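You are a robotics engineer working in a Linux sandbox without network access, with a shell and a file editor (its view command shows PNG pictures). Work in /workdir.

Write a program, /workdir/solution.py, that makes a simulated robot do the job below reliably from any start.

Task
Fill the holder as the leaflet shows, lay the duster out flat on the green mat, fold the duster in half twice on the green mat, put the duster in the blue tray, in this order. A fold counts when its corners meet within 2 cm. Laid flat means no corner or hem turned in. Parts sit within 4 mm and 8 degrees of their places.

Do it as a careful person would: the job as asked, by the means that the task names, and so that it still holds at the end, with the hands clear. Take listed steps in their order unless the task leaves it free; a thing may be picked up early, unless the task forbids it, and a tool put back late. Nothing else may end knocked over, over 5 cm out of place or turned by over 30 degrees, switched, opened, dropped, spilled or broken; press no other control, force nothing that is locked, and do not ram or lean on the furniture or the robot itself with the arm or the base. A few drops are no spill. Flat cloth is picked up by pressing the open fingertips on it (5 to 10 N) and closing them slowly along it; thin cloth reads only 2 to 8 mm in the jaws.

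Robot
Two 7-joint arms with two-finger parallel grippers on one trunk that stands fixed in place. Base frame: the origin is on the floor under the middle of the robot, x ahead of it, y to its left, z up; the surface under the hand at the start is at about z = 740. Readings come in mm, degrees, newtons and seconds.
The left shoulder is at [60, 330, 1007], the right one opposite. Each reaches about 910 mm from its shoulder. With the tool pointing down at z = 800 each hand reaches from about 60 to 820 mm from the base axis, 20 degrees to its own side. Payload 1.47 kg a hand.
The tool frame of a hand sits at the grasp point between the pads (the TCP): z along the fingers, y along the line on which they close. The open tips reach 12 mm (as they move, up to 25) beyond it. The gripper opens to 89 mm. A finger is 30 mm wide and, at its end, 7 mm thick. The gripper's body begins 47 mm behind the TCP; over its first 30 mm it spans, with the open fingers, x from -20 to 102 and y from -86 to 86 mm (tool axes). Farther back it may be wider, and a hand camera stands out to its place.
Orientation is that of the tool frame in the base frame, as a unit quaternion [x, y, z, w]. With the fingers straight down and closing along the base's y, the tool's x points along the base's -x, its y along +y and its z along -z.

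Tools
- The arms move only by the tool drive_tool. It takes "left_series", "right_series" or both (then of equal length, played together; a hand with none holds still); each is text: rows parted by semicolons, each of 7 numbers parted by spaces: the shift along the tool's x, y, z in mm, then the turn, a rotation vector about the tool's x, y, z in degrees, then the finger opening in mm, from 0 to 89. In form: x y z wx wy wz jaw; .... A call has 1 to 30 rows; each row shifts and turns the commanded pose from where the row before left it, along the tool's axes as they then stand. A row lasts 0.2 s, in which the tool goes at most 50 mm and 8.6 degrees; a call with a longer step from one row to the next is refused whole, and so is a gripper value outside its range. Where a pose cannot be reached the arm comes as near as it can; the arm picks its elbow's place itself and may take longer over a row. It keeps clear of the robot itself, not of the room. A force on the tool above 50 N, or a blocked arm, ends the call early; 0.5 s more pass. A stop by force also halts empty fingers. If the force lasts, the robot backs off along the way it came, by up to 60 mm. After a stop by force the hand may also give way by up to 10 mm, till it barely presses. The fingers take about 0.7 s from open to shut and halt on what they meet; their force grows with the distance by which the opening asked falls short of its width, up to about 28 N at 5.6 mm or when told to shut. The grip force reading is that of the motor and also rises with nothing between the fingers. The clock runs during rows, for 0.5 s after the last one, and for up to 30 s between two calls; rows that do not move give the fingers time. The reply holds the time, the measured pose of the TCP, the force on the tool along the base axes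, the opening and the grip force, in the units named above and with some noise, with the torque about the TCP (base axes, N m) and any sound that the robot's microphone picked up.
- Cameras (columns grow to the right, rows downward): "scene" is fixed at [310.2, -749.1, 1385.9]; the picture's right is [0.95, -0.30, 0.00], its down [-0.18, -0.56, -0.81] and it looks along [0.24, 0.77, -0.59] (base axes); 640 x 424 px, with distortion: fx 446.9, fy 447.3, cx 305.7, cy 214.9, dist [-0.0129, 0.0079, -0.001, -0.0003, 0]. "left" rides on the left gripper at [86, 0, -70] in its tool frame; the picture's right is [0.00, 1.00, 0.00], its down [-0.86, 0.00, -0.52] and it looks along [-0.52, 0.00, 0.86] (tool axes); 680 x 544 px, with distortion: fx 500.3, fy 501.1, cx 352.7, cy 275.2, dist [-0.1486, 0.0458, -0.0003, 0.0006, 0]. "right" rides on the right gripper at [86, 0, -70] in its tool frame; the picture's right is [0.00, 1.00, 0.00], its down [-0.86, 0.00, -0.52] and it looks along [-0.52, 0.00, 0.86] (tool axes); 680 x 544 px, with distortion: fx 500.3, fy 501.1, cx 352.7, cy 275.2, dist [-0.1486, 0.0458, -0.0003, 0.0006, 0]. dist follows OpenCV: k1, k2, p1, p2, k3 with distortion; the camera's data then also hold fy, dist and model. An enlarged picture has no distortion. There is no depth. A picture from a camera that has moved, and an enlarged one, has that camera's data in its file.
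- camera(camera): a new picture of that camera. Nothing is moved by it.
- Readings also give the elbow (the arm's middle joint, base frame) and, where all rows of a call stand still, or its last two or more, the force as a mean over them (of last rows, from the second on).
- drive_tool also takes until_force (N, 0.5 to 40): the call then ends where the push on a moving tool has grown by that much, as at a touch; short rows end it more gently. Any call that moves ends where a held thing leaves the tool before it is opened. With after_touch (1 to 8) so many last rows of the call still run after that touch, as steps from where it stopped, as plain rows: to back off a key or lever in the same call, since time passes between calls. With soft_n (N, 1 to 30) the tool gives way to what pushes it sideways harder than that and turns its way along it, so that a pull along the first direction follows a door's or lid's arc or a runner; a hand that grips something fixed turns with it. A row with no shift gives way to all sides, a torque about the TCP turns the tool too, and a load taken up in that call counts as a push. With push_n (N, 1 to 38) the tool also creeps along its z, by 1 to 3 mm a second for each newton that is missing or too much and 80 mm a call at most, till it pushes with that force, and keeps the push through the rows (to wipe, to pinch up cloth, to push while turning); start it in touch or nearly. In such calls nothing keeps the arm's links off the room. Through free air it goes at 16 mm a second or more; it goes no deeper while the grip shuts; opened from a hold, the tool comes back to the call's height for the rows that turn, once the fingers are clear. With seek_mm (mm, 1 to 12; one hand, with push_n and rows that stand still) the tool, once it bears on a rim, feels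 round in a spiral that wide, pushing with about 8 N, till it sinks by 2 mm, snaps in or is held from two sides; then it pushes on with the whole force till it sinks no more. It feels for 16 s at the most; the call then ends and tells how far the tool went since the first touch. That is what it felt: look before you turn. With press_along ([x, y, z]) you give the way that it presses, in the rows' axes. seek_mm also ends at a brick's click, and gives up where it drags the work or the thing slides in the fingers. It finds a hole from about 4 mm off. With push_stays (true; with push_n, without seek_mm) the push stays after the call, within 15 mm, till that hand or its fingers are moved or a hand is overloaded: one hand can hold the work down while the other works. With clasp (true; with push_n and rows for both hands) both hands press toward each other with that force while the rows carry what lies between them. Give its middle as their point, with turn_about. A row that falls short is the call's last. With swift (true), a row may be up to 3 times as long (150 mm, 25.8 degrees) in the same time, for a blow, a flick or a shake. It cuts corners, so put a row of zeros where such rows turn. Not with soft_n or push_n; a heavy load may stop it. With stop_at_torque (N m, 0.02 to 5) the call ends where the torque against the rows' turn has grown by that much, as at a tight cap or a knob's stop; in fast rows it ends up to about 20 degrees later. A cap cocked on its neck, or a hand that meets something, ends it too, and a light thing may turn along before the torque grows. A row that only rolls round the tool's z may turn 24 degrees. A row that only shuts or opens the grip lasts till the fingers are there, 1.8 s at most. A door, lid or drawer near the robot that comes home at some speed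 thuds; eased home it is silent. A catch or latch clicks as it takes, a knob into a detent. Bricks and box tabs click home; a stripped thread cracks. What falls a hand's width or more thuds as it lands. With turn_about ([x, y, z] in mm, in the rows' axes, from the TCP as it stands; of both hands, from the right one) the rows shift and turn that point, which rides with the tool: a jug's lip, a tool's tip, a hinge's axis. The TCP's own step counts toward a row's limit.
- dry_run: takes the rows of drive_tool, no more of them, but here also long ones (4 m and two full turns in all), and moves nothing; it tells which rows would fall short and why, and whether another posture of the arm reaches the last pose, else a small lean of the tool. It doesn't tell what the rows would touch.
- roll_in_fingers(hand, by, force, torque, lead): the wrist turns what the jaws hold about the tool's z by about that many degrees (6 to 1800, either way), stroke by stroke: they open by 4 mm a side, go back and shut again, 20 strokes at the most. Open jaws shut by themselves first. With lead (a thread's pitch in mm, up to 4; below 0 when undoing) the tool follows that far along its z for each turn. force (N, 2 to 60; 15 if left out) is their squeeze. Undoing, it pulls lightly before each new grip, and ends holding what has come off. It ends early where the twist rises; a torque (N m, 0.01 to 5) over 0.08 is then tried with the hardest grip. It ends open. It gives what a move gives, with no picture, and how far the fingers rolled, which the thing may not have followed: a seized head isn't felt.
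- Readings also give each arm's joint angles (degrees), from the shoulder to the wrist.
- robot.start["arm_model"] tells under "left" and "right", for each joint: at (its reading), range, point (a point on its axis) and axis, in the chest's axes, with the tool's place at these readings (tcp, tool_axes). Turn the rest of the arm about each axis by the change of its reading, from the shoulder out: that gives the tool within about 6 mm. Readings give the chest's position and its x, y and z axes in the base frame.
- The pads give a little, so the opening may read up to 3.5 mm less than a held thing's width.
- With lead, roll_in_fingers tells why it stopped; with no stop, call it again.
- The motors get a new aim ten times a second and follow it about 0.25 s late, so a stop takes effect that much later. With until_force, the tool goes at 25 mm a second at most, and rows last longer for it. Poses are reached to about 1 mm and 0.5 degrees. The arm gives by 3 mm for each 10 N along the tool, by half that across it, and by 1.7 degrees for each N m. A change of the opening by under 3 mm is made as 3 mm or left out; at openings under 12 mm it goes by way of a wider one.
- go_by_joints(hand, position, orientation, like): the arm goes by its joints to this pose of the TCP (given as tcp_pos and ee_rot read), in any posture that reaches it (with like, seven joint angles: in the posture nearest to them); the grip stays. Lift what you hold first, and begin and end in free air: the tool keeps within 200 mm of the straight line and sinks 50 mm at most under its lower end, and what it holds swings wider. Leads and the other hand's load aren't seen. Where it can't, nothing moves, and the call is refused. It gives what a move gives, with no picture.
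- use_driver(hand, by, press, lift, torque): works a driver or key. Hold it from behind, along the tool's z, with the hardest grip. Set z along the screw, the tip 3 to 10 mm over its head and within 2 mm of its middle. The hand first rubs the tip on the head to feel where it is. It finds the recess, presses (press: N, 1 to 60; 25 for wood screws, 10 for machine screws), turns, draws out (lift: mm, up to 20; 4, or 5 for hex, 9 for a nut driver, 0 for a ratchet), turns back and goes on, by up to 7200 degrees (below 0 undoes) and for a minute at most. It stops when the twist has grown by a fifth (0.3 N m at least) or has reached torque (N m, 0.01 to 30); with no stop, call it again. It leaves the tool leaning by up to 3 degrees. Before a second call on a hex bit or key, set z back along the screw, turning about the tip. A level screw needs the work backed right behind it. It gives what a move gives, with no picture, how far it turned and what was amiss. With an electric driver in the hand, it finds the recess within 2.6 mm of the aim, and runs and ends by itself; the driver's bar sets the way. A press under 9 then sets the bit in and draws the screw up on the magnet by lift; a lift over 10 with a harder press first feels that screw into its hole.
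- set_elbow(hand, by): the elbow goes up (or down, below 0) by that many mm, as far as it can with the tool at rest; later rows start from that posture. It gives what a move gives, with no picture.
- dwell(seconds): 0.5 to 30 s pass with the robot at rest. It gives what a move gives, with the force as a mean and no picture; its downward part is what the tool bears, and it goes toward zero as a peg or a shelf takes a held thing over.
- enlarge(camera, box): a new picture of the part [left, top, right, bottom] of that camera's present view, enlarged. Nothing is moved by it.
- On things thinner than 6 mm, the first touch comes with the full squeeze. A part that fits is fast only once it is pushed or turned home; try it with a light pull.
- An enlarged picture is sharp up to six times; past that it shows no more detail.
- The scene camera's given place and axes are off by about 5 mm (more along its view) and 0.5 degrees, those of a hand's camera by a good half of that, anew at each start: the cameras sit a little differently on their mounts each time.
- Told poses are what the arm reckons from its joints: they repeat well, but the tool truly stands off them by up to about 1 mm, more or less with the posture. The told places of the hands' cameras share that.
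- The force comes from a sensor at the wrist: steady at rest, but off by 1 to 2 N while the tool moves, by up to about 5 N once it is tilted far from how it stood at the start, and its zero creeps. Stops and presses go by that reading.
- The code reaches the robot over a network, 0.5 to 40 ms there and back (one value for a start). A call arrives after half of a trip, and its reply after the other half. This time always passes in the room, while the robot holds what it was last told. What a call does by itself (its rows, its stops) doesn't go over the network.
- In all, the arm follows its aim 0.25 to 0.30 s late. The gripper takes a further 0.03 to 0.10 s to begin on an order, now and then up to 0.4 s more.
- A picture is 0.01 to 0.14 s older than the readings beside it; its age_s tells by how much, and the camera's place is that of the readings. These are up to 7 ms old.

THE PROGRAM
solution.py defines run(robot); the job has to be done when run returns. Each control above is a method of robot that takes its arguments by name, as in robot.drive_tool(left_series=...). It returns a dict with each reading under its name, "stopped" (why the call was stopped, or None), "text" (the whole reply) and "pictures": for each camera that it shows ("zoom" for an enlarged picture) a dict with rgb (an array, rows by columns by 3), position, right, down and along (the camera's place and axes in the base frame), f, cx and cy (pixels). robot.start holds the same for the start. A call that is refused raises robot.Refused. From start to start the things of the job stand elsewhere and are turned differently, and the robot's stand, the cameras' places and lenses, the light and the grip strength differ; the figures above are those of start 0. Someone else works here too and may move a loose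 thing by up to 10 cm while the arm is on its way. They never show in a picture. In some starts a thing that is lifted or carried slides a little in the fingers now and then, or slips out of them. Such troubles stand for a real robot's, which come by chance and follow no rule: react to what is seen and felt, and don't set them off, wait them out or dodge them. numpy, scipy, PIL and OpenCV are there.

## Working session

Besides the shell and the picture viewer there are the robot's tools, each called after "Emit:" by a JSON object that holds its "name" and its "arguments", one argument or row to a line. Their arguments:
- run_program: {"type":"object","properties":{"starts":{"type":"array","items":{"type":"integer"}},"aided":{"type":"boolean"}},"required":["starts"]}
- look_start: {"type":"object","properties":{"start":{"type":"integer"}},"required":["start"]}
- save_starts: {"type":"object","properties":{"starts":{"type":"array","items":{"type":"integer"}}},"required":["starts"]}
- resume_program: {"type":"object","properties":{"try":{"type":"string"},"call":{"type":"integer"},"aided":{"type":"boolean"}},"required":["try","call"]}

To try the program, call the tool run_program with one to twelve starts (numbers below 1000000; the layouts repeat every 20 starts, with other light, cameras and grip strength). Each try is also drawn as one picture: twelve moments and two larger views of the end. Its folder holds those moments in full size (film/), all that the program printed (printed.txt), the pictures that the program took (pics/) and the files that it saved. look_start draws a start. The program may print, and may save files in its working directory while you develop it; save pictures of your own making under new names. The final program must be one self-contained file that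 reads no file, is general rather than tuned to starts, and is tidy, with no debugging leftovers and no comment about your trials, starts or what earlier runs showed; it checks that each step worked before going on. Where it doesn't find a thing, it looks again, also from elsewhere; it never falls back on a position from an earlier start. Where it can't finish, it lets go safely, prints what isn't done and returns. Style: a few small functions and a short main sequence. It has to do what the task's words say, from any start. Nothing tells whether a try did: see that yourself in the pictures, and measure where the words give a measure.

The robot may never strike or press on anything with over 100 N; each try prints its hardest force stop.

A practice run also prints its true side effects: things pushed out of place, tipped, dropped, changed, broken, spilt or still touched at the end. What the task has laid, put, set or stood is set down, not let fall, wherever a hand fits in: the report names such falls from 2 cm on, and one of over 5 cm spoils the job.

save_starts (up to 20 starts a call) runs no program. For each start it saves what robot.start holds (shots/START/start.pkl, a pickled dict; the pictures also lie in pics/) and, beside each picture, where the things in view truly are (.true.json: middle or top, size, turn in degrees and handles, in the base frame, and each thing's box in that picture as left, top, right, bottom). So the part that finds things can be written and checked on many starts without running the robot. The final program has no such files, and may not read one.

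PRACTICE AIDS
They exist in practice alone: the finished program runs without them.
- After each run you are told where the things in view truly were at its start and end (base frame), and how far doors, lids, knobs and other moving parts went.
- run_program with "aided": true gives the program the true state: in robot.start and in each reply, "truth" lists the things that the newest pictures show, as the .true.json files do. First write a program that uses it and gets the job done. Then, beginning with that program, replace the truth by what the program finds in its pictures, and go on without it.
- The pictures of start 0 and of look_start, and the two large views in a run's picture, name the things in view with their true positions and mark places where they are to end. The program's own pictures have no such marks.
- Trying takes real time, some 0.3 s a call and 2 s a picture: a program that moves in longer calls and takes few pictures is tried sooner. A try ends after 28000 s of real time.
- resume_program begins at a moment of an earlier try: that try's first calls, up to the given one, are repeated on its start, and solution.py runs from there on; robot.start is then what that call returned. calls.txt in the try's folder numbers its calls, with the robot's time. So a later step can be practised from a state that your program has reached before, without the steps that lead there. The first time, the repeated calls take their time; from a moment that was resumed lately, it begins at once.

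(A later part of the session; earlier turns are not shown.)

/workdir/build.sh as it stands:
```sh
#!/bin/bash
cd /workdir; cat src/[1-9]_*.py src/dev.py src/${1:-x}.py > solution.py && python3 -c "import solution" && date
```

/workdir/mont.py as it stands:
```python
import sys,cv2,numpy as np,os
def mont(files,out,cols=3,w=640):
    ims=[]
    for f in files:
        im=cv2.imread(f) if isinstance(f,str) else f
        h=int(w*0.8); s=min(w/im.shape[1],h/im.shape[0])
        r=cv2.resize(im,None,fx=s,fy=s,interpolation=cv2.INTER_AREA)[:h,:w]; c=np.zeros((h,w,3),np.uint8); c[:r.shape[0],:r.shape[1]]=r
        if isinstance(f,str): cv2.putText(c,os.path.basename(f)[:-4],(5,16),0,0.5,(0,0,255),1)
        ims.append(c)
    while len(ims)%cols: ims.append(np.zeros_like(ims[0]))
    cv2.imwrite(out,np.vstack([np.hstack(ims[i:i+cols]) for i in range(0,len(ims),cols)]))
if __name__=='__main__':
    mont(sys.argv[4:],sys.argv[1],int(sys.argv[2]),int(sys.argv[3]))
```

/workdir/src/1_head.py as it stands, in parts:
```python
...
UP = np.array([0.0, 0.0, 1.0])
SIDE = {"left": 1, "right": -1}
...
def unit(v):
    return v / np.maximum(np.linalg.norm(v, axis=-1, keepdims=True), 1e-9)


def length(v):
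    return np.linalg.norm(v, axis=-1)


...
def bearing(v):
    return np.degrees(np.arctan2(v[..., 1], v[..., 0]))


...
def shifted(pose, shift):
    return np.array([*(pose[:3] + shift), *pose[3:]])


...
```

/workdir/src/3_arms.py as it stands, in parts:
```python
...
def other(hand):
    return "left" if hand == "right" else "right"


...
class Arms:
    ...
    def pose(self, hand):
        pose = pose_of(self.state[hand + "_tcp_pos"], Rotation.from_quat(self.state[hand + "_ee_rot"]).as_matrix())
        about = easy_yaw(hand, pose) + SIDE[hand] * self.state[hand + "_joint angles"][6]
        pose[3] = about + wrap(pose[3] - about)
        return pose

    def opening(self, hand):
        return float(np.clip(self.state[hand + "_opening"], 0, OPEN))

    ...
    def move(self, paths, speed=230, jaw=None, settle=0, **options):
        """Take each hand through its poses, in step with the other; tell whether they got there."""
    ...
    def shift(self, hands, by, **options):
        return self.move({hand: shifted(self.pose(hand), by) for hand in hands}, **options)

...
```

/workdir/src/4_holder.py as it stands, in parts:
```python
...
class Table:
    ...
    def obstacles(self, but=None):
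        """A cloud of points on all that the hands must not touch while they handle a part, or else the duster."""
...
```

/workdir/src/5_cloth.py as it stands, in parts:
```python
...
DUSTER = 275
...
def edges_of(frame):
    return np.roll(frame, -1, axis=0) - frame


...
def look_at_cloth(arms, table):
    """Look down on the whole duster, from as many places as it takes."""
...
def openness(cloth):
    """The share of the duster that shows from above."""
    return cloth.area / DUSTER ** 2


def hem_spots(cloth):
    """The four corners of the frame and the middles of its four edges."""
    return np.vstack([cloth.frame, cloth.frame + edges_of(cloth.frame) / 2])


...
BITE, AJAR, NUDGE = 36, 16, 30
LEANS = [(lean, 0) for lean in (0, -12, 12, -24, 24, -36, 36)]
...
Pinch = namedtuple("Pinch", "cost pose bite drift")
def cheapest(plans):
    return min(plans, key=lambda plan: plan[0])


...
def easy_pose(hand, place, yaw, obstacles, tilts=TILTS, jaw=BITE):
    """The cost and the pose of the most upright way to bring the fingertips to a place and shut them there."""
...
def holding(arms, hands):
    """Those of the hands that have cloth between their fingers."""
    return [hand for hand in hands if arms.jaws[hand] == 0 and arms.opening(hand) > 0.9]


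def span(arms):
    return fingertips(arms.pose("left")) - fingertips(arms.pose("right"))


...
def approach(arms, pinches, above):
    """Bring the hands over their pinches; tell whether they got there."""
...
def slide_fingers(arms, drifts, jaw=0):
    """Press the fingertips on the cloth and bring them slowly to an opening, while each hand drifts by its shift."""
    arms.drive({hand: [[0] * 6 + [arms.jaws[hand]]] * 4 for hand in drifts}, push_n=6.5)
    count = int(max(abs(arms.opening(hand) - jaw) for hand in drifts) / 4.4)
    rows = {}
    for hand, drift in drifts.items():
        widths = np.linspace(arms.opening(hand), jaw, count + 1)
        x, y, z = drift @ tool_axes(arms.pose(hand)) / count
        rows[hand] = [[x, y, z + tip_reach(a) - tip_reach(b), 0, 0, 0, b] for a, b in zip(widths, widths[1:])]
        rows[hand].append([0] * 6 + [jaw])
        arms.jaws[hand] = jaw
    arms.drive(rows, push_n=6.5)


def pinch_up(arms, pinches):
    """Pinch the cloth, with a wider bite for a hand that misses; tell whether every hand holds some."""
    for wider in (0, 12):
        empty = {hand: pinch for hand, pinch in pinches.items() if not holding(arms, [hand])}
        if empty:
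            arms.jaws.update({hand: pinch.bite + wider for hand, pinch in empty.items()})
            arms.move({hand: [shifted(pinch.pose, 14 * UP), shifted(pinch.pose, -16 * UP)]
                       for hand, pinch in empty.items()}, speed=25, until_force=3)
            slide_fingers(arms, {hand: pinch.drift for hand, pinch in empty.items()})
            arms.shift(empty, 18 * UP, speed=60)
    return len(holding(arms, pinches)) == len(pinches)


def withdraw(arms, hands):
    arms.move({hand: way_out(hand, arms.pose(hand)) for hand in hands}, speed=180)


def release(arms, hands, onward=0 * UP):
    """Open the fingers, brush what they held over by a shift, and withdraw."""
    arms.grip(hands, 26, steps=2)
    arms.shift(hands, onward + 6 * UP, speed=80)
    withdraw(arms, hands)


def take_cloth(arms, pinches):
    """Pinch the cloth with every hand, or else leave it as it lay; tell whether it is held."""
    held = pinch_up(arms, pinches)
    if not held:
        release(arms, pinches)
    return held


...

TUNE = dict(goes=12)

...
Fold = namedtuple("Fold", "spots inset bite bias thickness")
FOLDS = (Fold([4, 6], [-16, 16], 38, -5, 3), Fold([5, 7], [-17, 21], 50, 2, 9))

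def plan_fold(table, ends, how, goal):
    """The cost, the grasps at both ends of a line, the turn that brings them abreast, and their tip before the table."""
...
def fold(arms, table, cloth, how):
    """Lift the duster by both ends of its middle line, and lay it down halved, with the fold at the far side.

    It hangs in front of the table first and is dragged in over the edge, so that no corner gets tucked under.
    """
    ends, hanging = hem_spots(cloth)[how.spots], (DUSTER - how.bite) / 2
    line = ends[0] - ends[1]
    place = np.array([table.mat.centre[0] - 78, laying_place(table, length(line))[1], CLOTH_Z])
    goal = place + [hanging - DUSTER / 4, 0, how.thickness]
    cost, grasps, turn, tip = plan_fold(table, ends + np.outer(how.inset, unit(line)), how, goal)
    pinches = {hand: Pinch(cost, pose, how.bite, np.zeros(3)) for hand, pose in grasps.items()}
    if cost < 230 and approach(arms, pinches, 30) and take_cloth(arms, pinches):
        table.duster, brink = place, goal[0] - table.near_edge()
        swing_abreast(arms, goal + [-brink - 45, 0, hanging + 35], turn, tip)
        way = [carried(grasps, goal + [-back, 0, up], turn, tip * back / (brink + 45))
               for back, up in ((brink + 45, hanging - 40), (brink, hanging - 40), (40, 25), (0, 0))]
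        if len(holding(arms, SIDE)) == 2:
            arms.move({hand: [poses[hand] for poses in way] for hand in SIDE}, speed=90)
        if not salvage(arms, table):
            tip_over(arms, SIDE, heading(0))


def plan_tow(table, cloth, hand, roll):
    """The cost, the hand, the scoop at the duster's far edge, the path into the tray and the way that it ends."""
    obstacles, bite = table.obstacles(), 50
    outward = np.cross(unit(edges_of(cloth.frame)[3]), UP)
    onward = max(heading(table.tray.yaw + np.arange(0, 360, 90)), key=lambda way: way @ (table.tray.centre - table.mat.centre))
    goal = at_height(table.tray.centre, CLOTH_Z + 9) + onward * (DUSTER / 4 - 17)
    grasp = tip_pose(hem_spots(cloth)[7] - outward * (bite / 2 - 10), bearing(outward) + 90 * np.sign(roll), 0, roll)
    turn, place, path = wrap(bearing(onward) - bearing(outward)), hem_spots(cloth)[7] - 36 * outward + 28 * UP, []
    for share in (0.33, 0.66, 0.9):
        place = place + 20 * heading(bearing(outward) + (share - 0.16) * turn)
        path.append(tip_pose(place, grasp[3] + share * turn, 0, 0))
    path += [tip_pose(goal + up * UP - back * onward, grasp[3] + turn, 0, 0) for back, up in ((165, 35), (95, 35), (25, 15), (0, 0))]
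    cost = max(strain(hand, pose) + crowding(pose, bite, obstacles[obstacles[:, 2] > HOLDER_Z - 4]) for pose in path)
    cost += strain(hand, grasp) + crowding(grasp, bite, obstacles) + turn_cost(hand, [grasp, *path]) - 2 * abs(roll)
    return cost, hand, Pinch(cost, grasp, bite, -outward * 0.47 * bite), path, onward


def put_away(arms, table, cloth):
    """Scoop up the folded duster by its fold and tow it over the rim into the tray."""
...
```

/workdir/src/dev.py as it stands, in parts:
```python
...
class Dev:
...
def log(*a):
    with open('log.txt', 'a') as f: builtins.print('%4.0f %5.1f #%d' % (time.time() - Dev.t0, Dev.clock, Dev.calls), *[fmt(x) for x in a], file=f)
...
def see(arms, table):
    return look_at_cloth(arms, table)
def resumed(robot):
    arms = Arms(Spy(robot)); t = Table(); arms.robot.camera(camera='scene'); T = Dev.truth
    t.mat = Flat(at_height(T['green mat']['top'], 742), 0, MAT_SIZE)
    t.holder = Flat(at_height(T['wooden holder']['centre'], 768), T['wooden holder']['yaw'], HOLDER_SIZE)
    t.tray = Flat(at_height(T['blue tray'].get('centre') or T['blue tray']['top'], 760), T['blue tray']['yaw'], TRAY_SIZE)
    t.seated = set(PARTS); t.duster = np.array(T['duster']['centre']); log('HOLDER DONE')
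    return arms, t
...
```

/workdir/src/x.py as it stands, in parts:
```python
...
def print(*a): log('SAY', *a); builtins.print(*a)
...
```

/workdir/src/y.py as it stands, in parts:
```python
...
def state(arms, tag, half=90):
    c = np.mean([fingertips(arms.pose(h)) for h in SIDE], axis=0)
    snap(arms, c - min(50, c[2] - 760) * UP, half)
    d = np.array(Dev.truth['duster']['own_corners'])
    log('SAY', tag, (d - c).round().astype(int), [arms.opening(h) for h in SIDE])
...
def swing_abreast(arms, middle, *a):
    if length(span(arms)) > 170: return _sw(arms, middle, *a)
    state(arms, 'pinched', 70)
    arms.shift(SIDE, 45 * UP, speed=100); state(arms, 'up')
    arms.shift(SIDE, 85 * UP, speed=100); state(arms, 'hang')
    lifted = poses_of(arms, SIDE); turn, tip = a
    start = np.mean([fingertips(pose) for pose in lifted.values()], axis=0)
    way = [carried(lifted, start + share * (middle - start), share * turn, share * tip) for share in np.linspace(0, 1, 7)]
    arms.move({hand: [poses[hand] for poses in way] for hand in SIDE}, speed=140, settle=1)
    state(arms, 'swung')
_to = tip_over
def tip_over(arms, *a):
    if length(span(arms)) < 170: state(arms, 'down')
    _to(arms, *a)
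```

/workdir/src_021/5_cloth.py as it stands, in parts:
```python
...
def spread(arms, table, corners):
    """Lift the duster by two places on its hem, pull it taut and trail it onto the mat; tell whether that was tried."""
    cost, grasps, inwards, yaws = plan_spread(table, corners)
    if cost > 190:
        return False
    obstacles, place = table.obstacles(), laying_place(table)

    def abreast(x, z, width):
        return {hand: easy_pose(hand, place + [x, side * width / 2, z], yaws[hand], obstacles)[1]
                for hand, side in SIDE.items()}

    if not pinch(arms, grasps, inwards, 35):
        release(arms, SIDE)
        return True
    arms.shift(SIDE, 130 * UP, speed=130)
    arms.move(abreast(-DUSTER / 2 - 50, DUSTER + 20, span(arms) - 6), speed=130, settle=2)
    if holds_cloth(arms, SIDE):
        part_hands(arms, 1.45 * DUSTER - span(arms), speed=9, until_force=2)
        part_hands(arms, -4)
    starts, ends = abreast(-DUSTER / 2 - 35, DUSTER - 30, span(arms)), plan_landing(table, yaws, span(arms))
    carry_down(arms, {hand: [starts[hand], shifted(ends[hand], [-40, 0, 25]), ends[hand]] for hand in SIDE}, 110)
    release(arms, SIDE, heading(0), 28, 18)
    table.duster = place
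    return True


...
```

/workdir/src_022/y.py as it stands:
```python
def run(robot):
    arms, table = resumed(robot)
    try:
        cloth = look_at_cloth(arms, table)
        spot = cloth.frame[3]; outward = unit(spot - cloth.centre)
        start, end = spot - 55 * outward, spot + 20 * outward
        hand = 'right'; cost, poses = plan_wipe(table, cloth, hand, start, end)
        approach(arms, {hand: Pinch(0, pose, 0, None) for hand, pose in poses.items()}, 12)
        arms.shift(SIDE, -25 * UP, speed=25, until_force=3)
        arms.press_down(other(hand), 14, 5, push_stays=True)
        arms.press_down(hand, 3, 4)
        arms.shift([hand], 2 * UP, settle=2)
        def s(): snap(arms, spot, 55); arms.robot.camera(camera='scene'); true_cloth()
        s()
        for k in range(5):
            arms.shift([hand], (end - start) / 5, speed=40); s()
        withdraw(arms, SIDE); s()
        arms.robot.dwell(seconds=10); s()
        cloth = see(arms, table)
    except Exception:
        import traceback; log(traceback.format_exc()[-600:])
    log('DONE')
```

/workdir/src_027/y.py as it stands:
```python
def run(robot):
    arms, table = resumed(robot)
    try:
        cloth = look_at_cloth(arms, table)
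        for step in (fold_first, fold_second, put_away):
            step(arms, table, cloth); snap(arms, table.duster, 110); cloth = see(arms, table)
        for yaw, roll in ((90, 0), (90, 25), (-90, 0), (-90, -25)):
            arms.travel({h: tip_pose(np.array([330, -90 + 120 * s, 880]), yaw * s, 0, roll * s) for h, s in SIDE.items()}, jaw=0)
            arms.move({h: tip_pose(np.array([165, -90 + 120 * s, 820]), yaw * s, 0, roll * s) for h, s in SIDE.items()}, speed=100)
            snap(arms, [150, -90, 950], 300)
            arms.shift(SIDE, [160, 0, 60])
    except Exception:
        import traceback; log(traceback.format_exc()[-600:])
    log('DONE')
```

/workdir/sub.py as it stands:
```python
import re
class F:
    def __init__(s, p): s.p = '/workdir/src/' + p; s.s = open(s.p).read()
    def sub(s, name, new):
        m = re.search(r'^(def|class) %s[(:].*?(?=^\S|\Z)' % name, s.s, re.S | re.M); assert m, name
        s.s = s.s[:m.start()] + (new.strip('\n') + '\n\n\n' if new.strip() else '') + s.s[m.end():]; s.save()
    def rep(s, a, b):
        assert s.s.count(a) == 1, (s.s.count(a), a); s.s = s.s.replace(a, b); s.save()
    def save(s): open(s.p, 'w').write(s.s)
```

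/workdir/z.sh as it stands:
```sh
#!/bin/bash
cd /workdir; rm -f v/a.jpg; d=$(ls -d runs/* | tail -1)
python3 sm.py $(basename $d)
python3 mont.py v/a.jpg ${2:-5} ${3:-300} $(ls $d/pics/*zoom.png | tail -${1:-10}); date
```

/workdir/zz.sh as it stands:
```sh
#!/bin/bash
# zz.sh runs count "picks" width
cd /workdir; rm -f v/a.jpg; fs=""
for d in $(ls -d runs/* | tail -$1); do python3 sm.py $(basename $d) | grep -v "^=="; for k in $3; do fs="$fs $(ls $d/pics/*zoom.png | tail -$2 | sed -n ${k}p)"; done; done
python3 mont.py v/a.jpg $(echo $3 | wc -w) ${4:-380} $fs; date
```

View /workdir/v/a.jpg

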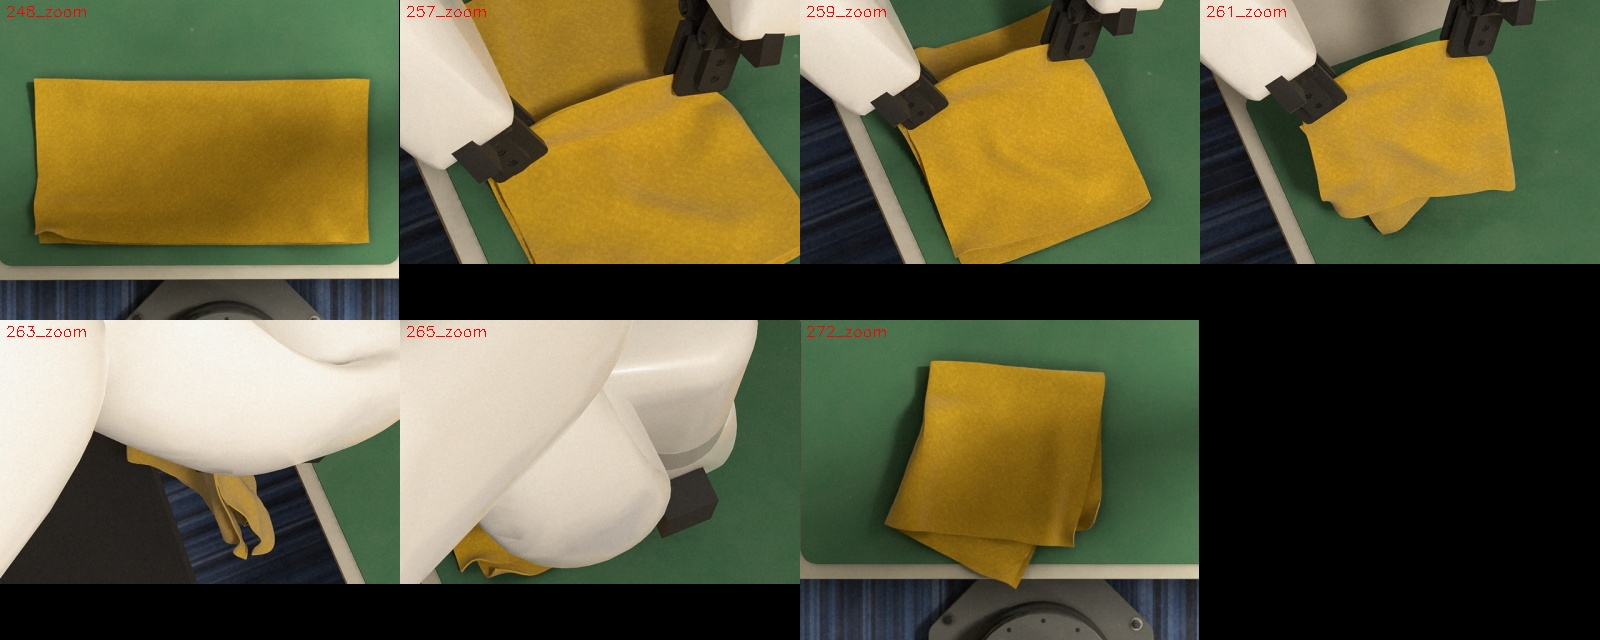

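```bash
cd /workdir && python3 - <<'EOF'
from sub import F
f = F('5_cloth.py')
f.rep("FOLDS = (Fold([4, 6], [-16, 16], 38, -5, 3), Fold([5, 7], [-17, 21], 50, 2, 9))", "FOLDS = (Fold([4, 6], [-16, 16], 38, 0, 3), Fold([5, 7], [-20, 20], 36, 0, 9))")
p='/workdir/src/y.py'; s=open(p).read()
s=s.replace("arms.shift(SIDE, 45 * UP, speed=100); state(arms, 'up')\n    arms.shift(SIDE, 85 * UP","arms.shift(SIDE, 130 * UP").replace("    state(arms, 'swung')\n","").replace("    if length(span(arms)) < 170: state(arms, 'down')\n","")
s=s.replace("state(arms, 'pinched', 70)","state(arms, 'pinched', 70)\n    for h in SIDE: arms.robot.enlarge(camera=h, box=[200, 250, 500, 500])")
open(p,'w').write(s)
EOF
./build.sh y
```

```text
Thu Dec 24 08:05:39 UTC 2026
```

Emit:
{"name": "resume_program", "arguments": {
  "try": "034_start107",
  "call": 171,
  "aided": true
}}

```text
start 107: the program ran to its end; ended at 386 s after 24 calls; force stops 0; side effects: none; picture: runs/037_start107/film.png
truly, at the start (base frame, mm): wooden holder middle [558.0, 95.0, 755.0], turned -83.0 degrees; spray bottle middle [392.0, -102.0, 799.0], turned -12.0 degrees; glue stick middle [318.0, -52.0, 786.0], turned 144.0 degrees; grease pot middle [339.0, 52.0, 766.0], turned -101.0 degrees; oil bottle middle [433.0, -170.0, 791.0], turned -95.0 degrees; nozzle tube middle [532.0, -134.0, 774.0], turned -4.0 degrees; duster middle [359.0, 206.0, 758.0], its own corners [[463.0, 247.0, 741.0], [430.0, 183.0, 755.0], [283.0, 197.0, 742.0], [284.0, 265.0, 748.0]], 23% lying open; blue tray top [430.0, -371.0, 744.0], turned -89.0 degrees; blue tray middle [430.0, -371.0, 751.0], turned -89.0 degrees; leaflet middle [753.0, -104.0, 873.0], turned -89.0 degrees
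truly, at the end (base frame, mm): wooden holder middle [558.0, 95.0, 755.0], turned -83.0 degrees; spray bottle middle [547.0, 187.0, 806.0], turned 28.0 degrees; glue stick middle [553.0, 142.0, 794.0], turned 145.0 degrees; grease pot middle [558.0, 92.0, 775.0], turned -111.0 degrees; oil bottle middle [565.0, 40.0, 800.0], turned -105.0 degrees; nozzle tube middle [570.0, 0.0, 784.0], turned 36.0 degrees; duster middle [315.0, -110.0, 746.0], its own corners [[255.0, -45.0, 743.0], [257.0, -43.0, 753.0], [247.0, -44.0, 747.0], [248.0, -49.0, 744.0]], 27% lying open; green mat top [397.0, -98.0, 742.0], turned -90.0 degrees; blue tray top [430.0, -371.0, 744.0], turned -89.0 degrees
```

Emit:
{"name": "resume_program", "arguments": {
  "try": "026_start44",
  "call": 191,
  "aided": true
}}

```text
start 44: the program ran to its end; ended at 391 s after 39 calls; force stops 0; side effects: none; picture: runs/038_start44/film.png
truly, at the start (base frame, mm): wooden holder middle [714.0, -63.0, 753.0], turned -91.0 degrees; spray bottle middle [408.0, -44.0, 799.0], turned 8.0 degrees; glue stick middle [516.0, -1.0, 786.0], turned 122.0 degrees; grease pot middle [472.0, 84.0, 766.0], turned 133.0 degrees; oil bottle middle [512.0, -69.0, 791.0], turned 103.0 degrees; nozzle tube middle [342.0, 30.0, 774.0], turned -104.0 degrees; duster middle [462.0, 377.0, 758.0], its own corners [[560.0, 432.0, 741.0], [527.0, 371.0, 775.0], [385.0, 333.0, 741.0], [382.0, 424.0, 755.0]], 23% lying open; green mat top [447.0, 52.0, 742.0], turned -90.0 degrees; blue tray top [418.0, -242.0, 744.0], turned -96.0 degrees; blue tray middle [418.0, -242.0, 751.0], turned -96.0 degrees; leaflet middle [868.0, 36.0, 873.0], turned -89.0 degrees
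truly, at the end (base frame, mm): wooden holder middle [714.0, -63.0, 753.0], turned -91.0 degrees; duster middle [355.0, 70.0, 747.0], its own corners [[302.0, -7.0, 749.0], [255.0, 81.0, 741.0], [250.0, 76.0, 740.0], [315.0, -9.0, 754.0]], 32% lying open; green mat top [447.0, 52.0, 742.0], turned -90.0 degrees; blue tray top [418.0, -242.0, 744.0], turned -96.0 degrees; blue tray middle [418.0, -242.0, 751.0], turned -96.0 degrees; teal t-shirt middle [504.0, -709.0, 775.0], its own corners (two of the hem, then the upper outer ends) [[424.0, -704.0, 742.0], [499.0, -686.0, 741.0], [521.0, -807.0, 741.0], [444.0, -636.0, 743.0]], the middle of its top edge [596.0, -761.0, 742.0], 17% lying open
```

```bash
cd /workdir && ./zz.sh 2 5 "1 2 3 4 5" 310
```

```text
52 !SAY pinched [[-70,125,-17],[-70,-105,-16],[-73,-118,-19],[-70,122,-22]] (4.60 4.20)
!SAY hang [[-72,28,-125],[-75,-5,-114],[-73,3,-130],[-62,7,-131]] (4.60 4.20)
(4.2 4.6) 100>fold_second 27 #23 p2 d[4,5,7,3] e[147,146,144,140] GAP 14 [[-7,-4,1],[-8,1,4],[2,2,10]]
100 #4 p1 f[4,7,6,2,-2,-3,-4,0] own[[-2,-7,11 4,-6,5 0,6,0 -5,-1,10]]
(2.3 2.3) 247>fold_first 51 #18 p2 d[2,7,3,2] e[140,283,140,280] GAP[[7,0,14],[-1,10,2]]
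!SAY pinched [[-60,120,-12],[-62,129,-22],[-61,-133,-22],[-65,-116,-22]] (4.40 2.30)
!SAY hang [[-60,20,-124],[-14,29,-152],[-17,-32,-152],[-56,5,-117]] (4.40 2.30)
(4.4 2.3) 99>fold_second 32 #38 p3 d[6,46,56,3] e[193,178,192,140] GAP 109 [[5,5,1],[52,-83,9],[65,-85,14]]
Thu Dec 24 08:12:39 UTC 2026
```

View /workdir/v/a.jpg

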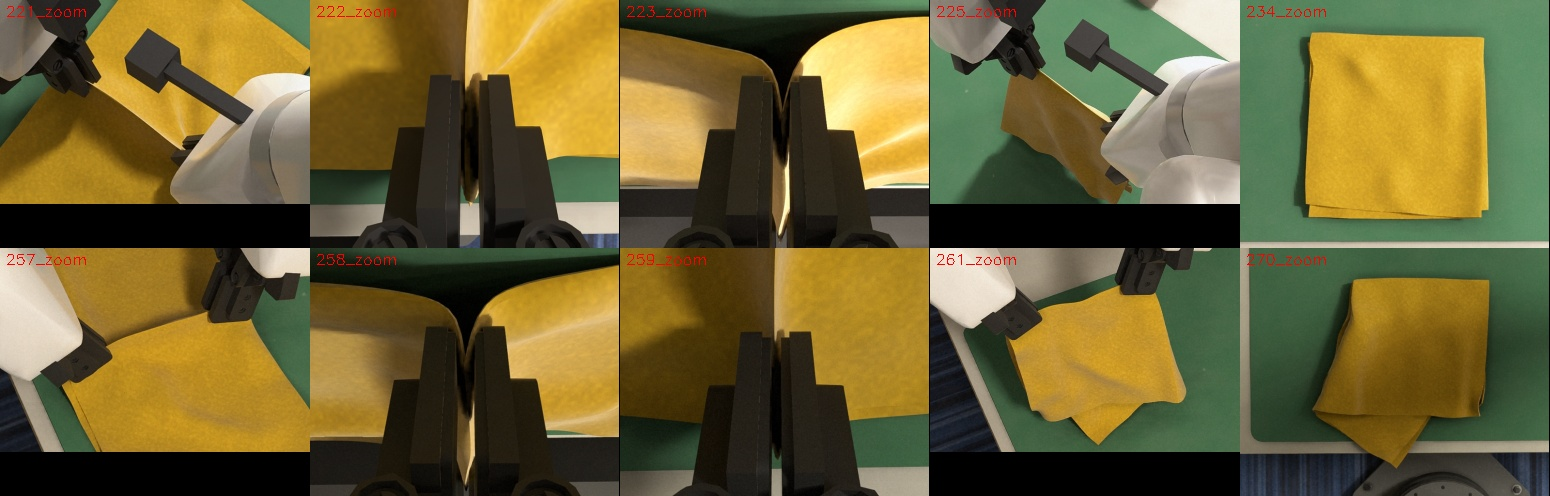

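```bash
cd /workdir && python3 - <<'EOF'
from sub import F
f = F('5_cloth.py')
f.s = f.s.replace("push_n=6.5", 'push_n=TUNE["push"]').replace("TUNE = dict(goes=12)", "TUNE = dict(goes=12, push=6.5)"); f.save()
EOF
cat > src/p.py <<'EOF'
VARIANTS = [(-98, 6.5, 0, 36), (-59, 6.5, 1, 36), (0, 10, 0, 36), (59, 10, 1, 36), (98, 15, 0, 36), (-30, 10, 1, 36), (30, 6.5, 1, 36)]
def one(arms, grasps, bite):
    arms.move({hand: [shifted(p, 14 * UP), shifted(p, -16 * UP)] for hand, p in grasps.items()}, speed=25, until_force=3, jaw=bite)
    slide_fingers(arms, {hand: np.zeros(3) for hand in grasps}); r = [arms.opening(h) for h in grasps]
    arms.shift(grasps, 18 * UP, speed=60); return r
def run(robot):
    arms, table = resumed(robot)
    try:
        cloth = look_at_cloth(arms, table)
        if openness(cloth) > .7: fold(arms, table, cloth, FOLDS[0]); cloth = see(arms, table)
        how = FOLDS[1]; ends = hem_spots(cloth)[how.spots]; line = ends[0] - ends[1]
        cost, G, turn, tip = plan_fold(table, ends + np.outer(how.inset, unit(line)), how, table.mat.centre + 10 * UP)
        order = sorted(G, key=lambda h: -G[h][0])
        approach(arms, {h: Pinch(0, G[h], 36, 0) for h in G}, 30)
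        for off, push, seq, bite in VARIANTS:
            TUNE['push'] = push
            g = {h: shifted(G[h], off * np.cross(unit(line), UP)) for h in order}
            arms.move({h: shifted(g[h], 25 * UP) for h in g}, jaw=bite)
            r = sum((one(arms, {h: g[h]}, bite) for h in order), []) if seq else one(arms, g, bite)
            log('SAY', off, push, seq, bite, r, [arms.opening(h) for h in order])
            arms.shift(SIDE, -18 * UP, speed=60); TUNE['push'] = 6.5
            slide_fingers(arms, {h: np.zeros(3) for h in g}, jaw=bite + 6); arms.shift(SIDE, 25 * UP, speed=100)
        Dev.last = 'fold'; withdraw(arms, SIDE); see(arms, table)
    except Exception:
        import traceback; log(traceback.format_exc()[-600:])
    log('DONE')
EOF
./build.sh p
```

```text
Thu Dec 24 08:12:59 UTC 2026
```

Emit:
{"name": "resume_program", "arguments": {
  "try": "026_start44",
  "call": 191,
  "aided": true
}}

```text
start 44: the program ran to its end; ended at 554 s after 105 calls; force stops 1, the hardest at 50 N; side effects: none; picture: runs/039_start44/film.png
truly, at the start (base frame, mm): wooden holder middle [714.0, -63.0, 753.0], turned -91.0 degrees; spray bottle middle [408.0, -44.0, 799.0], turned 8.0 degrees; glue stick middle [516.0, -1.0, 786.0], turned 122.0 degrees; grease pot middle [472.0, 84.0, 766.0], turned 133.0 degrees; oil bottle middle [512.0, -69.0, 791.0], turned 103.0 degrees; nozzle tube middle [342.0, 30.0, 774.0], turned -104.0 degrees; duster middle [462.0, 377.0, 758.0], its own corners [[560.0, 432.0, 741.0], [527.0, 371.0, 775.0], [385.0, 333.0, 741.0], [382.0, 424.0, 755.0]], 23% lying open; green mat top [447.0, 52.0, 742.0], turned -90.0 degrees; blue tray top [418.0, -242.0, 744.0], turned -96.0 degrees; blue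 tray middle [418.0, -242.0, 751.0], turned -96.0 degrees; leaflet middle [868.0, 36.0, 873.0], turned -89.0 degrees
truly, at the end (base frame, mm): wooden holder middle [714.0, -63.0, 753.0], turned -91.0 degrees; nozzle tube middle [711.0, -160.0, 781.0], turned -71.0 degrees; duster middle [375.0, 39.0, 746.0], its own corners [[330.0, 160.0, 750.0], [333.0, 180.0, 743.0], [299.0, -84.0, 743.0], [300.0, -81.0, 745.0]], 47% lying open; green mat top [447.0, 52.0, 742.0], turned -90.0 degrees; blue tray top [418.0, -242.0, 744.0], turned -96.0 degrees; blue tray middle [418.0, -242.0, 751.0], turned -96.0 degrees; teal t-shirt middle [504.0, -709.0, 775.0], its own corners (two of the hem, then the upper outer ends) [[424.0, -704.0, 742.0], [499.0, -686.0, 741.0], [521.0, -807.0, 741.0], [444.0, -636.0, 743.0]], the middle of its top edge [596.0, -761.0, 742.0], 17% lying open
```

Emit:
{"name": "resume_program", "arguments": {
  "try": "034_start107",
  "call": 171,
  "aided": true
}}

```text
start 107: the program ran to its end; ended at 571 s after 90 calls; force stops 0; side effects: none; picture: runs/040_start107/film.png
truly, at the start (base frame, mm): wooden holder middle [558.0, 95.0, 755.0], turned -83.0 degrees; spray bottle middle [392.0, -102.0, 799.0], turned -12.0 degrees; glue stick middle [318.0, -52.0, 786.0], turned 144.0 degrees; grease pot middle [339.0, 52.0, 766.0], turned -101.0 degrees; oil bottle middle [433.0, -170.0, 791.0], turned -95.0 degrees; nozzle tube middle [532.0, -134.0, 774.0], turned -4.0 degrees; duster middle [359.0, 206.0, 758.0], its own corners [[463.0, 247.0, 741.0], [430.0, 183.0, 755.0], [283.0, 197.0, 742.0], [284.0, 265.0, 748.0]], 23% lying open; blue tray top [430.0, -371.0, 744.0], turned -89.0 degrees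; blue tray middle [430.0, -371.0, 751.0], turned -89.0 degrees; leaflet middle [753.0, -104.0, 873.0], turned -89.0 degrees
truly, at the end (base frame, mm): wooden holder middle [558.0, 95.0, 755.0], turned -83.0 degrees; spray bottle middle [547.0, 187.0, 806.0], turned 28.0 degrees; glue stick middle [553.0, 142.0, 794.0], turned 145.0 degrees; grease pot middle [558.0, 92.0, 775.0], turned -111.0 degrees; oil bottle middle [565.0, 40.0, 800.0], turned -105.0 degrees; nozzle tube middle [570.0, 0.0, 784.0], turned 36.0 degrees; duster middle [322.0, -95.0, 747.0], its own corners [[260.0, 6.0, 749.0], [252.0, -199.0, 745.0], [257.0, -224.0, 745.0], [267.0, 30.0, 745.0]], 44% lying open; green mat top [397.0, -98.0, 742.0], turned -90.0 degrees; blue tray top [430.0, -371.0, 744.0], turned -89.0 degrees
```

```bash
cd /workdir && ./zz.sh 2 1 "1" 400
```

```text
100 #4 p1 f[4,7,6,2,-2,-3,-4,0] own[[-2,-7,11 4,-6,5 0,6,0 -5,-1,10]]
(2.3 2.3) 247>fold_first 51 #18 p2 d[3,6,3,2] e[140,281,140,282] GAP[[8,-1,13],[0,11,2]]
!SAY -98 6.50 0 36 (4.70 4.70) (4.40 4.40)
!SAY -59 6.50 1 36 (3.90 2.90) (3.90 2.90)
!SAY 0 10 0 36 (4.70 4.70) (2.10 4.40)
!STOP  (right hand): the held thing left the tool !SAY 59 10 1 36 (2.30 0.00) (2.30 0.00)
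!SAY 98 15 0 36 (7.30 0.00) (2.30 0.00)
!SAY -30 10 1 36 (3.90 6.00) (2.10 6.00)
!SAY 30 6.50 1 36 (5.20 2.10) (2.10 2.10)
!STOP  (right hand): the force on the tool passed its limit at 50 N (the readings are from after the stop) 46 #104 p3 d[6,6,9,4] e[134,271,145,252] GAP[[-3,-20,7],[1,3,2]]
52 !SAY -98 6.50 0 36 (4.90 4.90) (4.20 1.90)
!SAY -59 6.50 1 36 (6.50 6.10) (2.30 3.40)
!SAY 0 10 0 36 (7.20 5.30) (1.90 1.90)
!SAY 59 10 1 36 (0.00 6.50) (0.00 2.30)
!STOP  (right hand): the held thing left the tool !SAY 98 15 0 36 (0.00 3.00) (0.00 3.00)
!SAY -30 10 1 36 (6.50 5.30) (2.70 1.90)
!SAY 30 6.50 1 36 (3.00 5.30) (3.00 5.30)
44
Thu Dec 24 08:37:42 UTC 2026
```

```bash
cd /workdir && python3 - <<'EOF'
from sub import F
f = F('5_cloth.py')
f.s = f.s.replace('push_n=TUNE["push"]', "push_n=6.5"); f.save()
f.sub('pinch_up', '''
def pinch_once(arms, pinches, wider=0):
    arms.jaws.update({hand: pinch.bite + wider for hand, pinch in pinches.items()})
    arms.move({hand: [shifted(pinch.pose, 14 * UP), shifted(pinch.pose, -16 * UP)]
               for hand, pinch in pinches.items()}, speed=25, until_force=3)
    slide_fingers(arms, {hand: pinch.drift for hand, pinch in pinches.items()})
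    arms.shift(pinches, 18 * UP, speed=60)


def pinch_up(arms, pinches):
    """Pinch the cloth, with a wider bite for a hand that misses; tell whether every hand holds some."""
    for wider in (0, 12):
        empty = {hand: pinch for hand, pinch in pinches.items() if not holding(arms, [hand])}
        if empty:
            pinch_once(arms, empty, wider)
    return len(holding(arms, pinches)) == len(pinches)


def pinch_doubled(arms, pinches):
    """Pinch a halved duster at its fold, then at its hems till the jaws hold both; tell whether they do."""
    near, far = sorted(pinches, key=lambda hand: pinches[hand].pose[0])
    if not pinch_up(arms, {far: pinches[far]}):
        return False
    arms.shift([far], 10 * UP, speed=60)
    for wider in (0, 0, 4, 8):
        pinch_once(arms, {near: pinches[near]}, wider)
        if 3.2 < arms.opening(near) < 6.2:
            return True
        arms.shift([near], -24 * UP, speed=25, until_force=3)
        slide_fingers(arms, {near: np.zeros(3)}, pinches[near].bite + wider + 6)
    return False
''')
f.sub('take_cloth', '''
def take_cloth(arms, pinches, doubled=False):
    """Pinch the cloth with every hand, or else leave it as it lay; tell whether it is held."""
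    held = (pinch_doubled if doubled else pinch_up)(arms, pinches)
    if not held:
        release(arms, pinches)
    return held
''')
f.rep("approach(arms, pinches, 30) and take_cloth(arms, pinches):", "approach(arms, pinches, 30) and take_cloth(arms, pinches, how is FOLDS[1]):")
p='/workdir/src/y.py'; s=open(p).read()
s=s.replace("\n    for h in SIDE: arms.robot.enlarge(camera=h, box=[200, 250, 500, 500])","").replace("    state(arms, 'pinched', 70)\n","")
s+='''_po = pinch_once
def pinch_once(arms, pinches, *a):
    h = next(iter(pinches)); near = len(pinches) == 1 and holding(arms, [other(h)])
    if near: state(arms, 'before', 70)
    _po(arms, pinches, *a)
    if near: state(arms, 'after', 70)
'''
open(p,'w').write(s)
EOF
./build.sh y
```

```text
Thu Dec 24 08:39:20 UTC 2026
```

Emit:
{"name": "resume_program", "arguments": {
  "try": "026_start44",
  "call": 191,
  "aided": true
}}

```text
start 44: the program ran to its end; ended at 397 s after 43 calls; force stops 0; side effects: none; picture: runs/041_start44/film.png
truly, at the start (base frame, mm): wooden holder middle [714.0, -63.0, 753.0], turned -91.0 degrees; spray bottle middle [408.0, -44.0, 799.0], turned 8.0 degrees; glue stick middle [516.0, -1.0, 786.0], turned 122.0 degrees; grease pot middle [472.0, 84.0, 766.0], turned 133.0 degrees; oil bottle middle [512.0, -69.0, 791.0], turned 103.0 degrees; nozzle tube middle [342.0, 30.0, 774.0], turned -104.0 degrees; duster middle [462.0, 377.0, 758.0], its own corners [[560.0, 432.0, 741.0], [527.0, 371.0, 775.0], [385.0, 333.0, 741.0], [382.0, 424.0, 755.0]], 23% lying open; green mat top [447.0, 52.0, 742.0], turned -90.0 degrees; blue tray top [418.0, -242.0, 744.0], turned -96.0 degrees; blue tray middle [418.0, -242.0, 751.0], turned -96.0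 degrees; leaflet middle [868.0, 36.0, 873.0], turned -89.0 degrees
truly, at the end (base frame, mm): wooden holder middle [714.0, -63.0, 753.0], turned -91.0 degrees; duster middle [367.0, 50.0, 746.0], its own corners [[304.0, -6.0, 758.0], [297.0, -12.0, 748.0], [294.0, -11.0, 746.0], [316.0, -18.0, 750.0]], 27% lying open; green mat top [447.0, 52.0, 742.0], turned -90.0 degrees; blue tray top [418.0, -242.0, 744.0], turned -96.0 degrees; blue tray middle [418.0, -242.0, 751.0], turned -96.0 degrees; teal t-shirt middle [504.0, -709.0, 775.0], its own corners (two of the hem, then the upper outer ends) [[424.0, -704.0, 742.0], [499.0, -686.0, 741.0], [521.0, -807.0, 741.0], [444.0, -636.0, 743.0]], the middle of its top edge [596.0, -761.0, 742.0], 17% lying open
```

```bash
cd /workdir && ./z.sh 8 4 390
```

```text
== 041_start44 pokes 0 seats 0 ups 0 stops 0 notes 0; end 257s
100 #4 p1 f[4,7,6,2,-2,-4,-4,0] own[[-3,-7,11 4,-6,5 0,5,0 -5,0,10]]
(2.3 2.3) 248>fold_first 51 #18 p2 d[2,6,3,2] e[140,281,140,282] GAP[[7,-1,13],[0,11,2]]
!SAY before [[-47,130,-22],[-54,131,-35],[-51,-136,-35],[-52,-126,-33]] (3.10 35.90)
!SAY after [[-54,119,-15],[-61,121,-27],[-64,-119,-27],[-64,-103,-25]] (3.10 3.90)
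!SAY hang [[-50,17,-126],[-59,5,-132],[-56,4,-138],[-59,-5,-112]] (3.10 3.90)
(3.1 3.9) 101>fold_second 26 #42 p3 d[4,4,7,4] e[143,141,148,140] GAP 23 [[3,-1,2],[22,-7,4],[10,5,12]]
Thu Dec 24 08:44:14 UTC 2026
```

View /workdir/v/a.jpg

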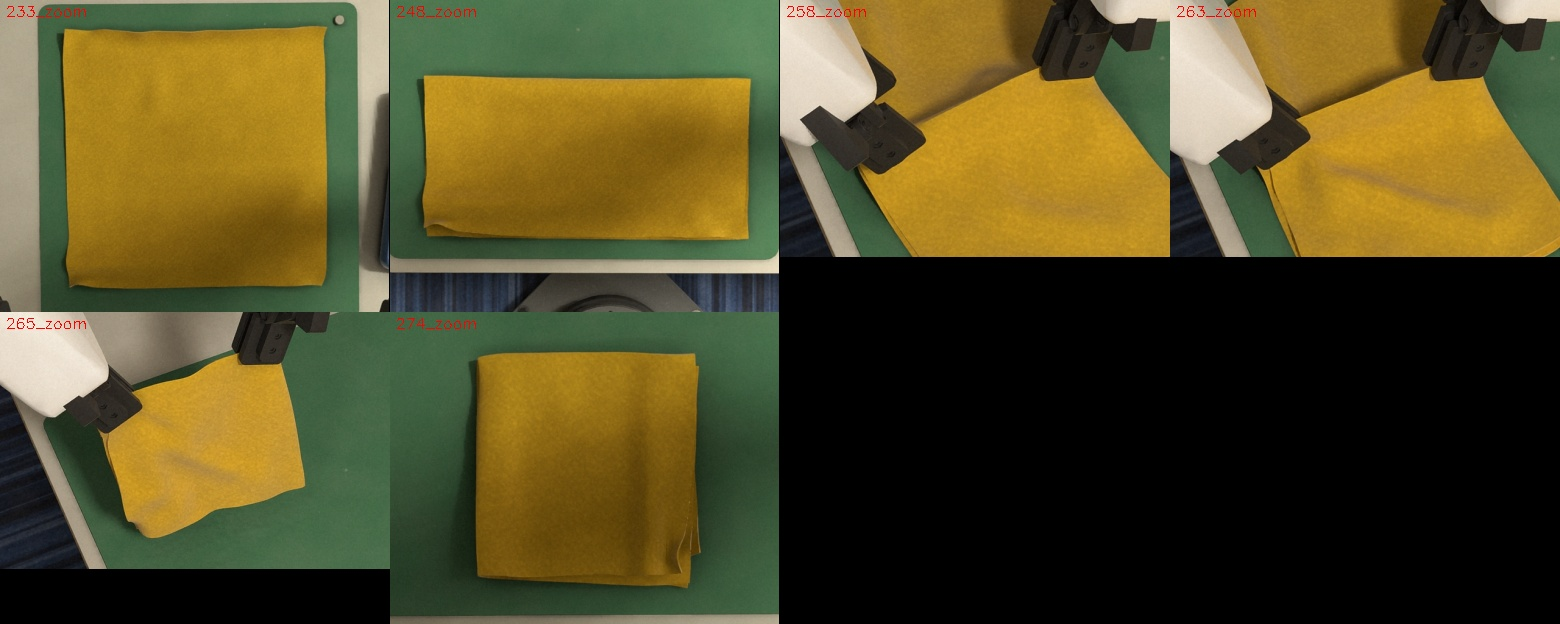

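```bash
cd /workdir && cat > t16.py <<'EOF'
import sys, glob, re, json, numpy as np
for d in sorted(sum((glob.glob(f'runs/{a}*') for a in sys.argv[1:]), [])):
    own = None; pend = None; way = ''; wipes = ''; seen = ''
    for l in open(d + '/log.txt'):
        if 'HELD' in l and pend is None: way = '-' if l.rstrip().endswith('-') else '+'
        if 'ACT spread' in l: wipes = ''
        if 'ACT wipe' in l: wipes += l.split('wipe')[1][0]
        if '>> fold' in l: pend = own
        if 'ACT fold_second' in l: pend = None
        if 'TRUE' in l:
            own = np.array(json.loads(re.search(r'\[\[.*\]\]', l).group()))
            if pend is not None:
                o = np.argsort(pend[:, 0]); near = o[:2][np.argsort(-pend[o[:2], 1])]; far = o[2:][np.argsort(-pend[o[2:], 1])]
                L = lambda c, p: int(np.linalg.norm(c[p[0]] - c[p[1]]))
                u = (pend[near[0]] - pend[near[1]] + pend[far[0]] - pend[far[1]])[:2]; u = u / np.linalg.norm(u)
                sh = (pend[near].mean(0) - pend[far].mean(0))[:2] @ u
                print(d[14:], way, '%-5s' % wipes, 'flat near', L(pend, near), 'far', L(pend, far), 'shear %4.0f' % sh, 'z', (pend[near, 2] - 743).tolist(), (pend[far, 2] - 743).tolist(), '| top', L(own, near), 'bottom', L(own, far), 'top-bottom L', (own[near[0]] - own[far[0]]).tolist(), 'R', (own[near[1]] - own[far[1]]).tolist())
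                pend = None
EOF
python3 t16.py 034 041
```

```text
101 + 30    flat near 258 far 267 shear   -4 z [0, 23] [4, 11] | top 271 bottom 274 top-bottom L [1, -8, 1] R [0, -5, 9]
102 - 2105  flat near 256 far 271 shear    3 z [0, 10] [0, 0] | top 268 bottom 275 top-bottom L [-23, -4, -2] R [-29, 3, 1]
103 + 0     flat near 266 far 264 shear   -7 z [0, 0] [10, 5] | top 267 bottom 277 top-bottom L [-1, -12, 3] R [0, -2, 2]
103 + 30    flat near 272 far 273 shear   -8 z [11, 0] [11, 8] | top 271 bottom 279 top-bottom L [-1, -11, 14] R [-4, -3, 1]
106 + 0     flat near 273 far 274 shear  -10 z [6, 0] [0, 13] | top 276 bottom 276 top-bottom L [-1, -1, 3] R [0, -1, 2]
106 + 03    flat near 274 far 275 shear    0 z [6, 0] [7, 10] | top 274 bottom 277 top-bottom L [-2, 0, 9] R [0, 3, 2]
107 + 0     flat near 274 far 268 shear   13 z [2, 0] [12, 6] | top 276 bottom 276 top-bottom L [2, 6, 5] R [4, 6, 2]
107 + 30    flat near 259 far 260 shear  -18 z [0, 0] [16, 5] | top 268 bottom 273 top-bottom L [-3, -17, 3] R [4, -12, 7]
109 + 032   flat near 271 far 270 shear    5 z [0, 8] [15, 4] | top 269 bottom 277 top-bottom L [-3, -2, 0] R [1, 6, 10]
112 + 203   flat near 268 far 255 shear  -12 z [0, 5] [11, 8] | top 272 bottom 274 top-bottom L [-6, -4, 5] R [-1, -2, 8]
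113 + 0     flat near 273 far 272 shear   -0 z [1, 5] [0, 11] | top 275 bottom 278 top-bottom L [1, 2, 1] R [0, 5, 4]
113 + 3     flat near 276 far 272 shear    1 z [-1, 0] [3, 12] | top 277 bottom 279 top-bottom L [8, 1, 2] R [-1, 3, 2]
114 + 0342  flat near 276 far 273 shear   -3 z [0, 9] [0, 12] | top 276 bottom 278 top-bottom L [-2, -1, 2] R [4, 1, 11]
114 + 02    flat near 266 far 267 shear   -4 z [5, 16] [10, 12] | top 267 bottom 275 top-bottom L [-1, -4, 10] R [1, 4, 15]
116 + 0     flat near 277 far 270 shear   -0 z [0, 0] [13, 10] | top 276 bottom 277 top-bottom L [-2, -1, 3] R [-1, 0, 1]
119 + 30    flat near 268 far 265 shear   -4 z [9, 0] [3, 10] | top 270 bottom 274 top-bottom L [11, -2, 7] R [-1, 2, 9]
44        flat near 266 far 273 shear    1 z [5, 0] [11, 10] | top 265 bottom 277 top-bottom L [7, -1, 13] R [0, 11, 2]
```

```bash
cd /workdir && tail -4 runs/041_start44/calls.txt | cut -c1-100 && python3 - <<'EOF'
from sub import F
f = F('5_cloth.py')
f.rep("def plan_tow(", '''def square_up(arms, table, cloth):
    """Push the inner layers, which the second fold leaves standing out, in at the packet's loose corner."""
    sides = length(edges_of(cloth.frame))
    back, corner, beside = cloth.frame[[0, 1, 2] if sides[0] > sides[2] else [3, 2, 1]]
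    way, aside = unit(back - corner), 16 * unit(beside - corner)
    start, end = corner + aside - 24 * way - 5 * UP, back + aside - (DUSTER / 2 + TUNE["short"]) * way - 5 * UP
    cost, pose, hand = cheapest((*easy_pose(hand, start, bearing(way) + 180, table.obstacles(), LEANS[:3], AJAR), hand)
                                for hand in SIDE)
    if cost < 100 and approach(arms, {hand: Pinch(cost, pose, AJAR, None)}, 14):
        arms.move({hand: shifted(pose, -8 * UP)}, speed=15, until_force=2)
        arms.shift([hand], end - start, speed=20)
        arms.shift([hand], -10 * way + 3 * UP, speed=50)
        withdraw(arms, [hand])


def plan_tow(''')
f.rep("push=6.5)", "short=9)")
EOF
cat > src/q.py <<'EOF'
def run(robot):
    arms, table = resumed(robot)
    try:
        cloth = look_at_cloth(arms, table)
        square_up(arms, table, cloth); log('ACT', 'fold_sq'); Dev.last = 'fold'; cloth = see(arms, table)
        put_away(arms, table, cloth); cloth = see(arms, table)
    except Exception:
        import traceback; log(traceback.format_exc()[-600:])
    log('DONE')
EOF
./build.sh q
```

```text
231 391.9 s drive_tool
232 396.1 s drive_tool
233 396.1 s camera
234 396.7 s enlarge
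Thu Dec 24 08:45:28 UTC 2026
```

Emit:
{"name": "resume_program", "arguments": {
  "try": "041_start44",
  "call": 232,
  "aided": true
}}

```text
start 44: the program ran to its end; ended at 446 s after 29 calls; force stops 0; side effects: none; picture: runs/042_start44/film.png
truly, at the start (base frame, mm): wooden holder middle [714.0, -63.0, 753.0], turned -91.0 degrees; spray bottle middle [408.0, -44.0, 799.0], turned 8.0 degrees; glue stick middle [516.0, -1.0, 786.0], turned 122.0 degrees; grease pot middle [472.0, 84.0, 766.0], turned 133.0 degrees; oil bottle middle [512.0, -69.0, 791.0], turned 103.0 degrees; nozzle tube middle [342.0, 30.0, 774.0], turned -104.0 degrees; duster middle [462.0, 377.0, 758.0], its own corners [[560.0, 432.0, 741.0], [527.0, 371.0, 775.0], [385.0, 333.0, 741.0], [382.0, 424.0, 755.0]], 23% lying open; green mat top [447.0, 52.0, 742.0], turned -90.0 degrees; blue tray top [418.0, -242.0, 744.0], turned -96.0 degrees; blue tray middle [418.0, -242.0, 751.0], turned -96.0 degrees; leaflet middle [868.0, 36.0, 873.0], turned -89.0 degrees
truly, at the end (base frame, mm): wooden holder middle [714.0, -63.0, 753.0], turned -91.0 degrees; spray bottle middle [717.0, 29.0, 806.0], turned 38.0 degrees; glue stick middle [716.0, -17.0, 793.0], turned 162.0 degrees; grease pot middle [715.0, -65.0, 773.0], turned 122.0 degrees; oil bottle middle [712.0, -119.0, 798.0], turned 143.0 degrees; nozzle tube middle [711.0, -160.0, 781.0], turned -71.0 degrees; duster middle [416.0, -235.0, 748.0], its own corners [[364.0, -179.0, 758.0], [366.0, -155.0, 750.0], [366.0, -153.0, 747.0], [360.0, -167.0, 752.0]], 27% lying open; green mat top [447.0, 52.0, 742.0], turned -90.0 degrees; blue tray top [418.0, -242.0, 744.0], turned -96.0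 degrees; blue tray middle [418.0, -242.0, 751.0], turned -96.0 degrees
```

```bash
cd /workdir && ./z.sh 2 2 450
```

```text
== 042_start44 pokes 0 seats 0 ups 0 stops 0 notes 0; end 324s
26 >fold_sq 26 #11 p2 d[5,4,7,4] e[144,141,148,140] GAP 22 [[2,-1,3],[20,-6,7],[10,4,16]]
(8.8)>put_away 26 #28 p5 d[5,6,10,3] e[138,153,139,143] GAP 28 [[0,-2,3],[-6,-14,5],[-2,-26,11]]
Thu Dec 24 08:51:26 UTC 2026
```

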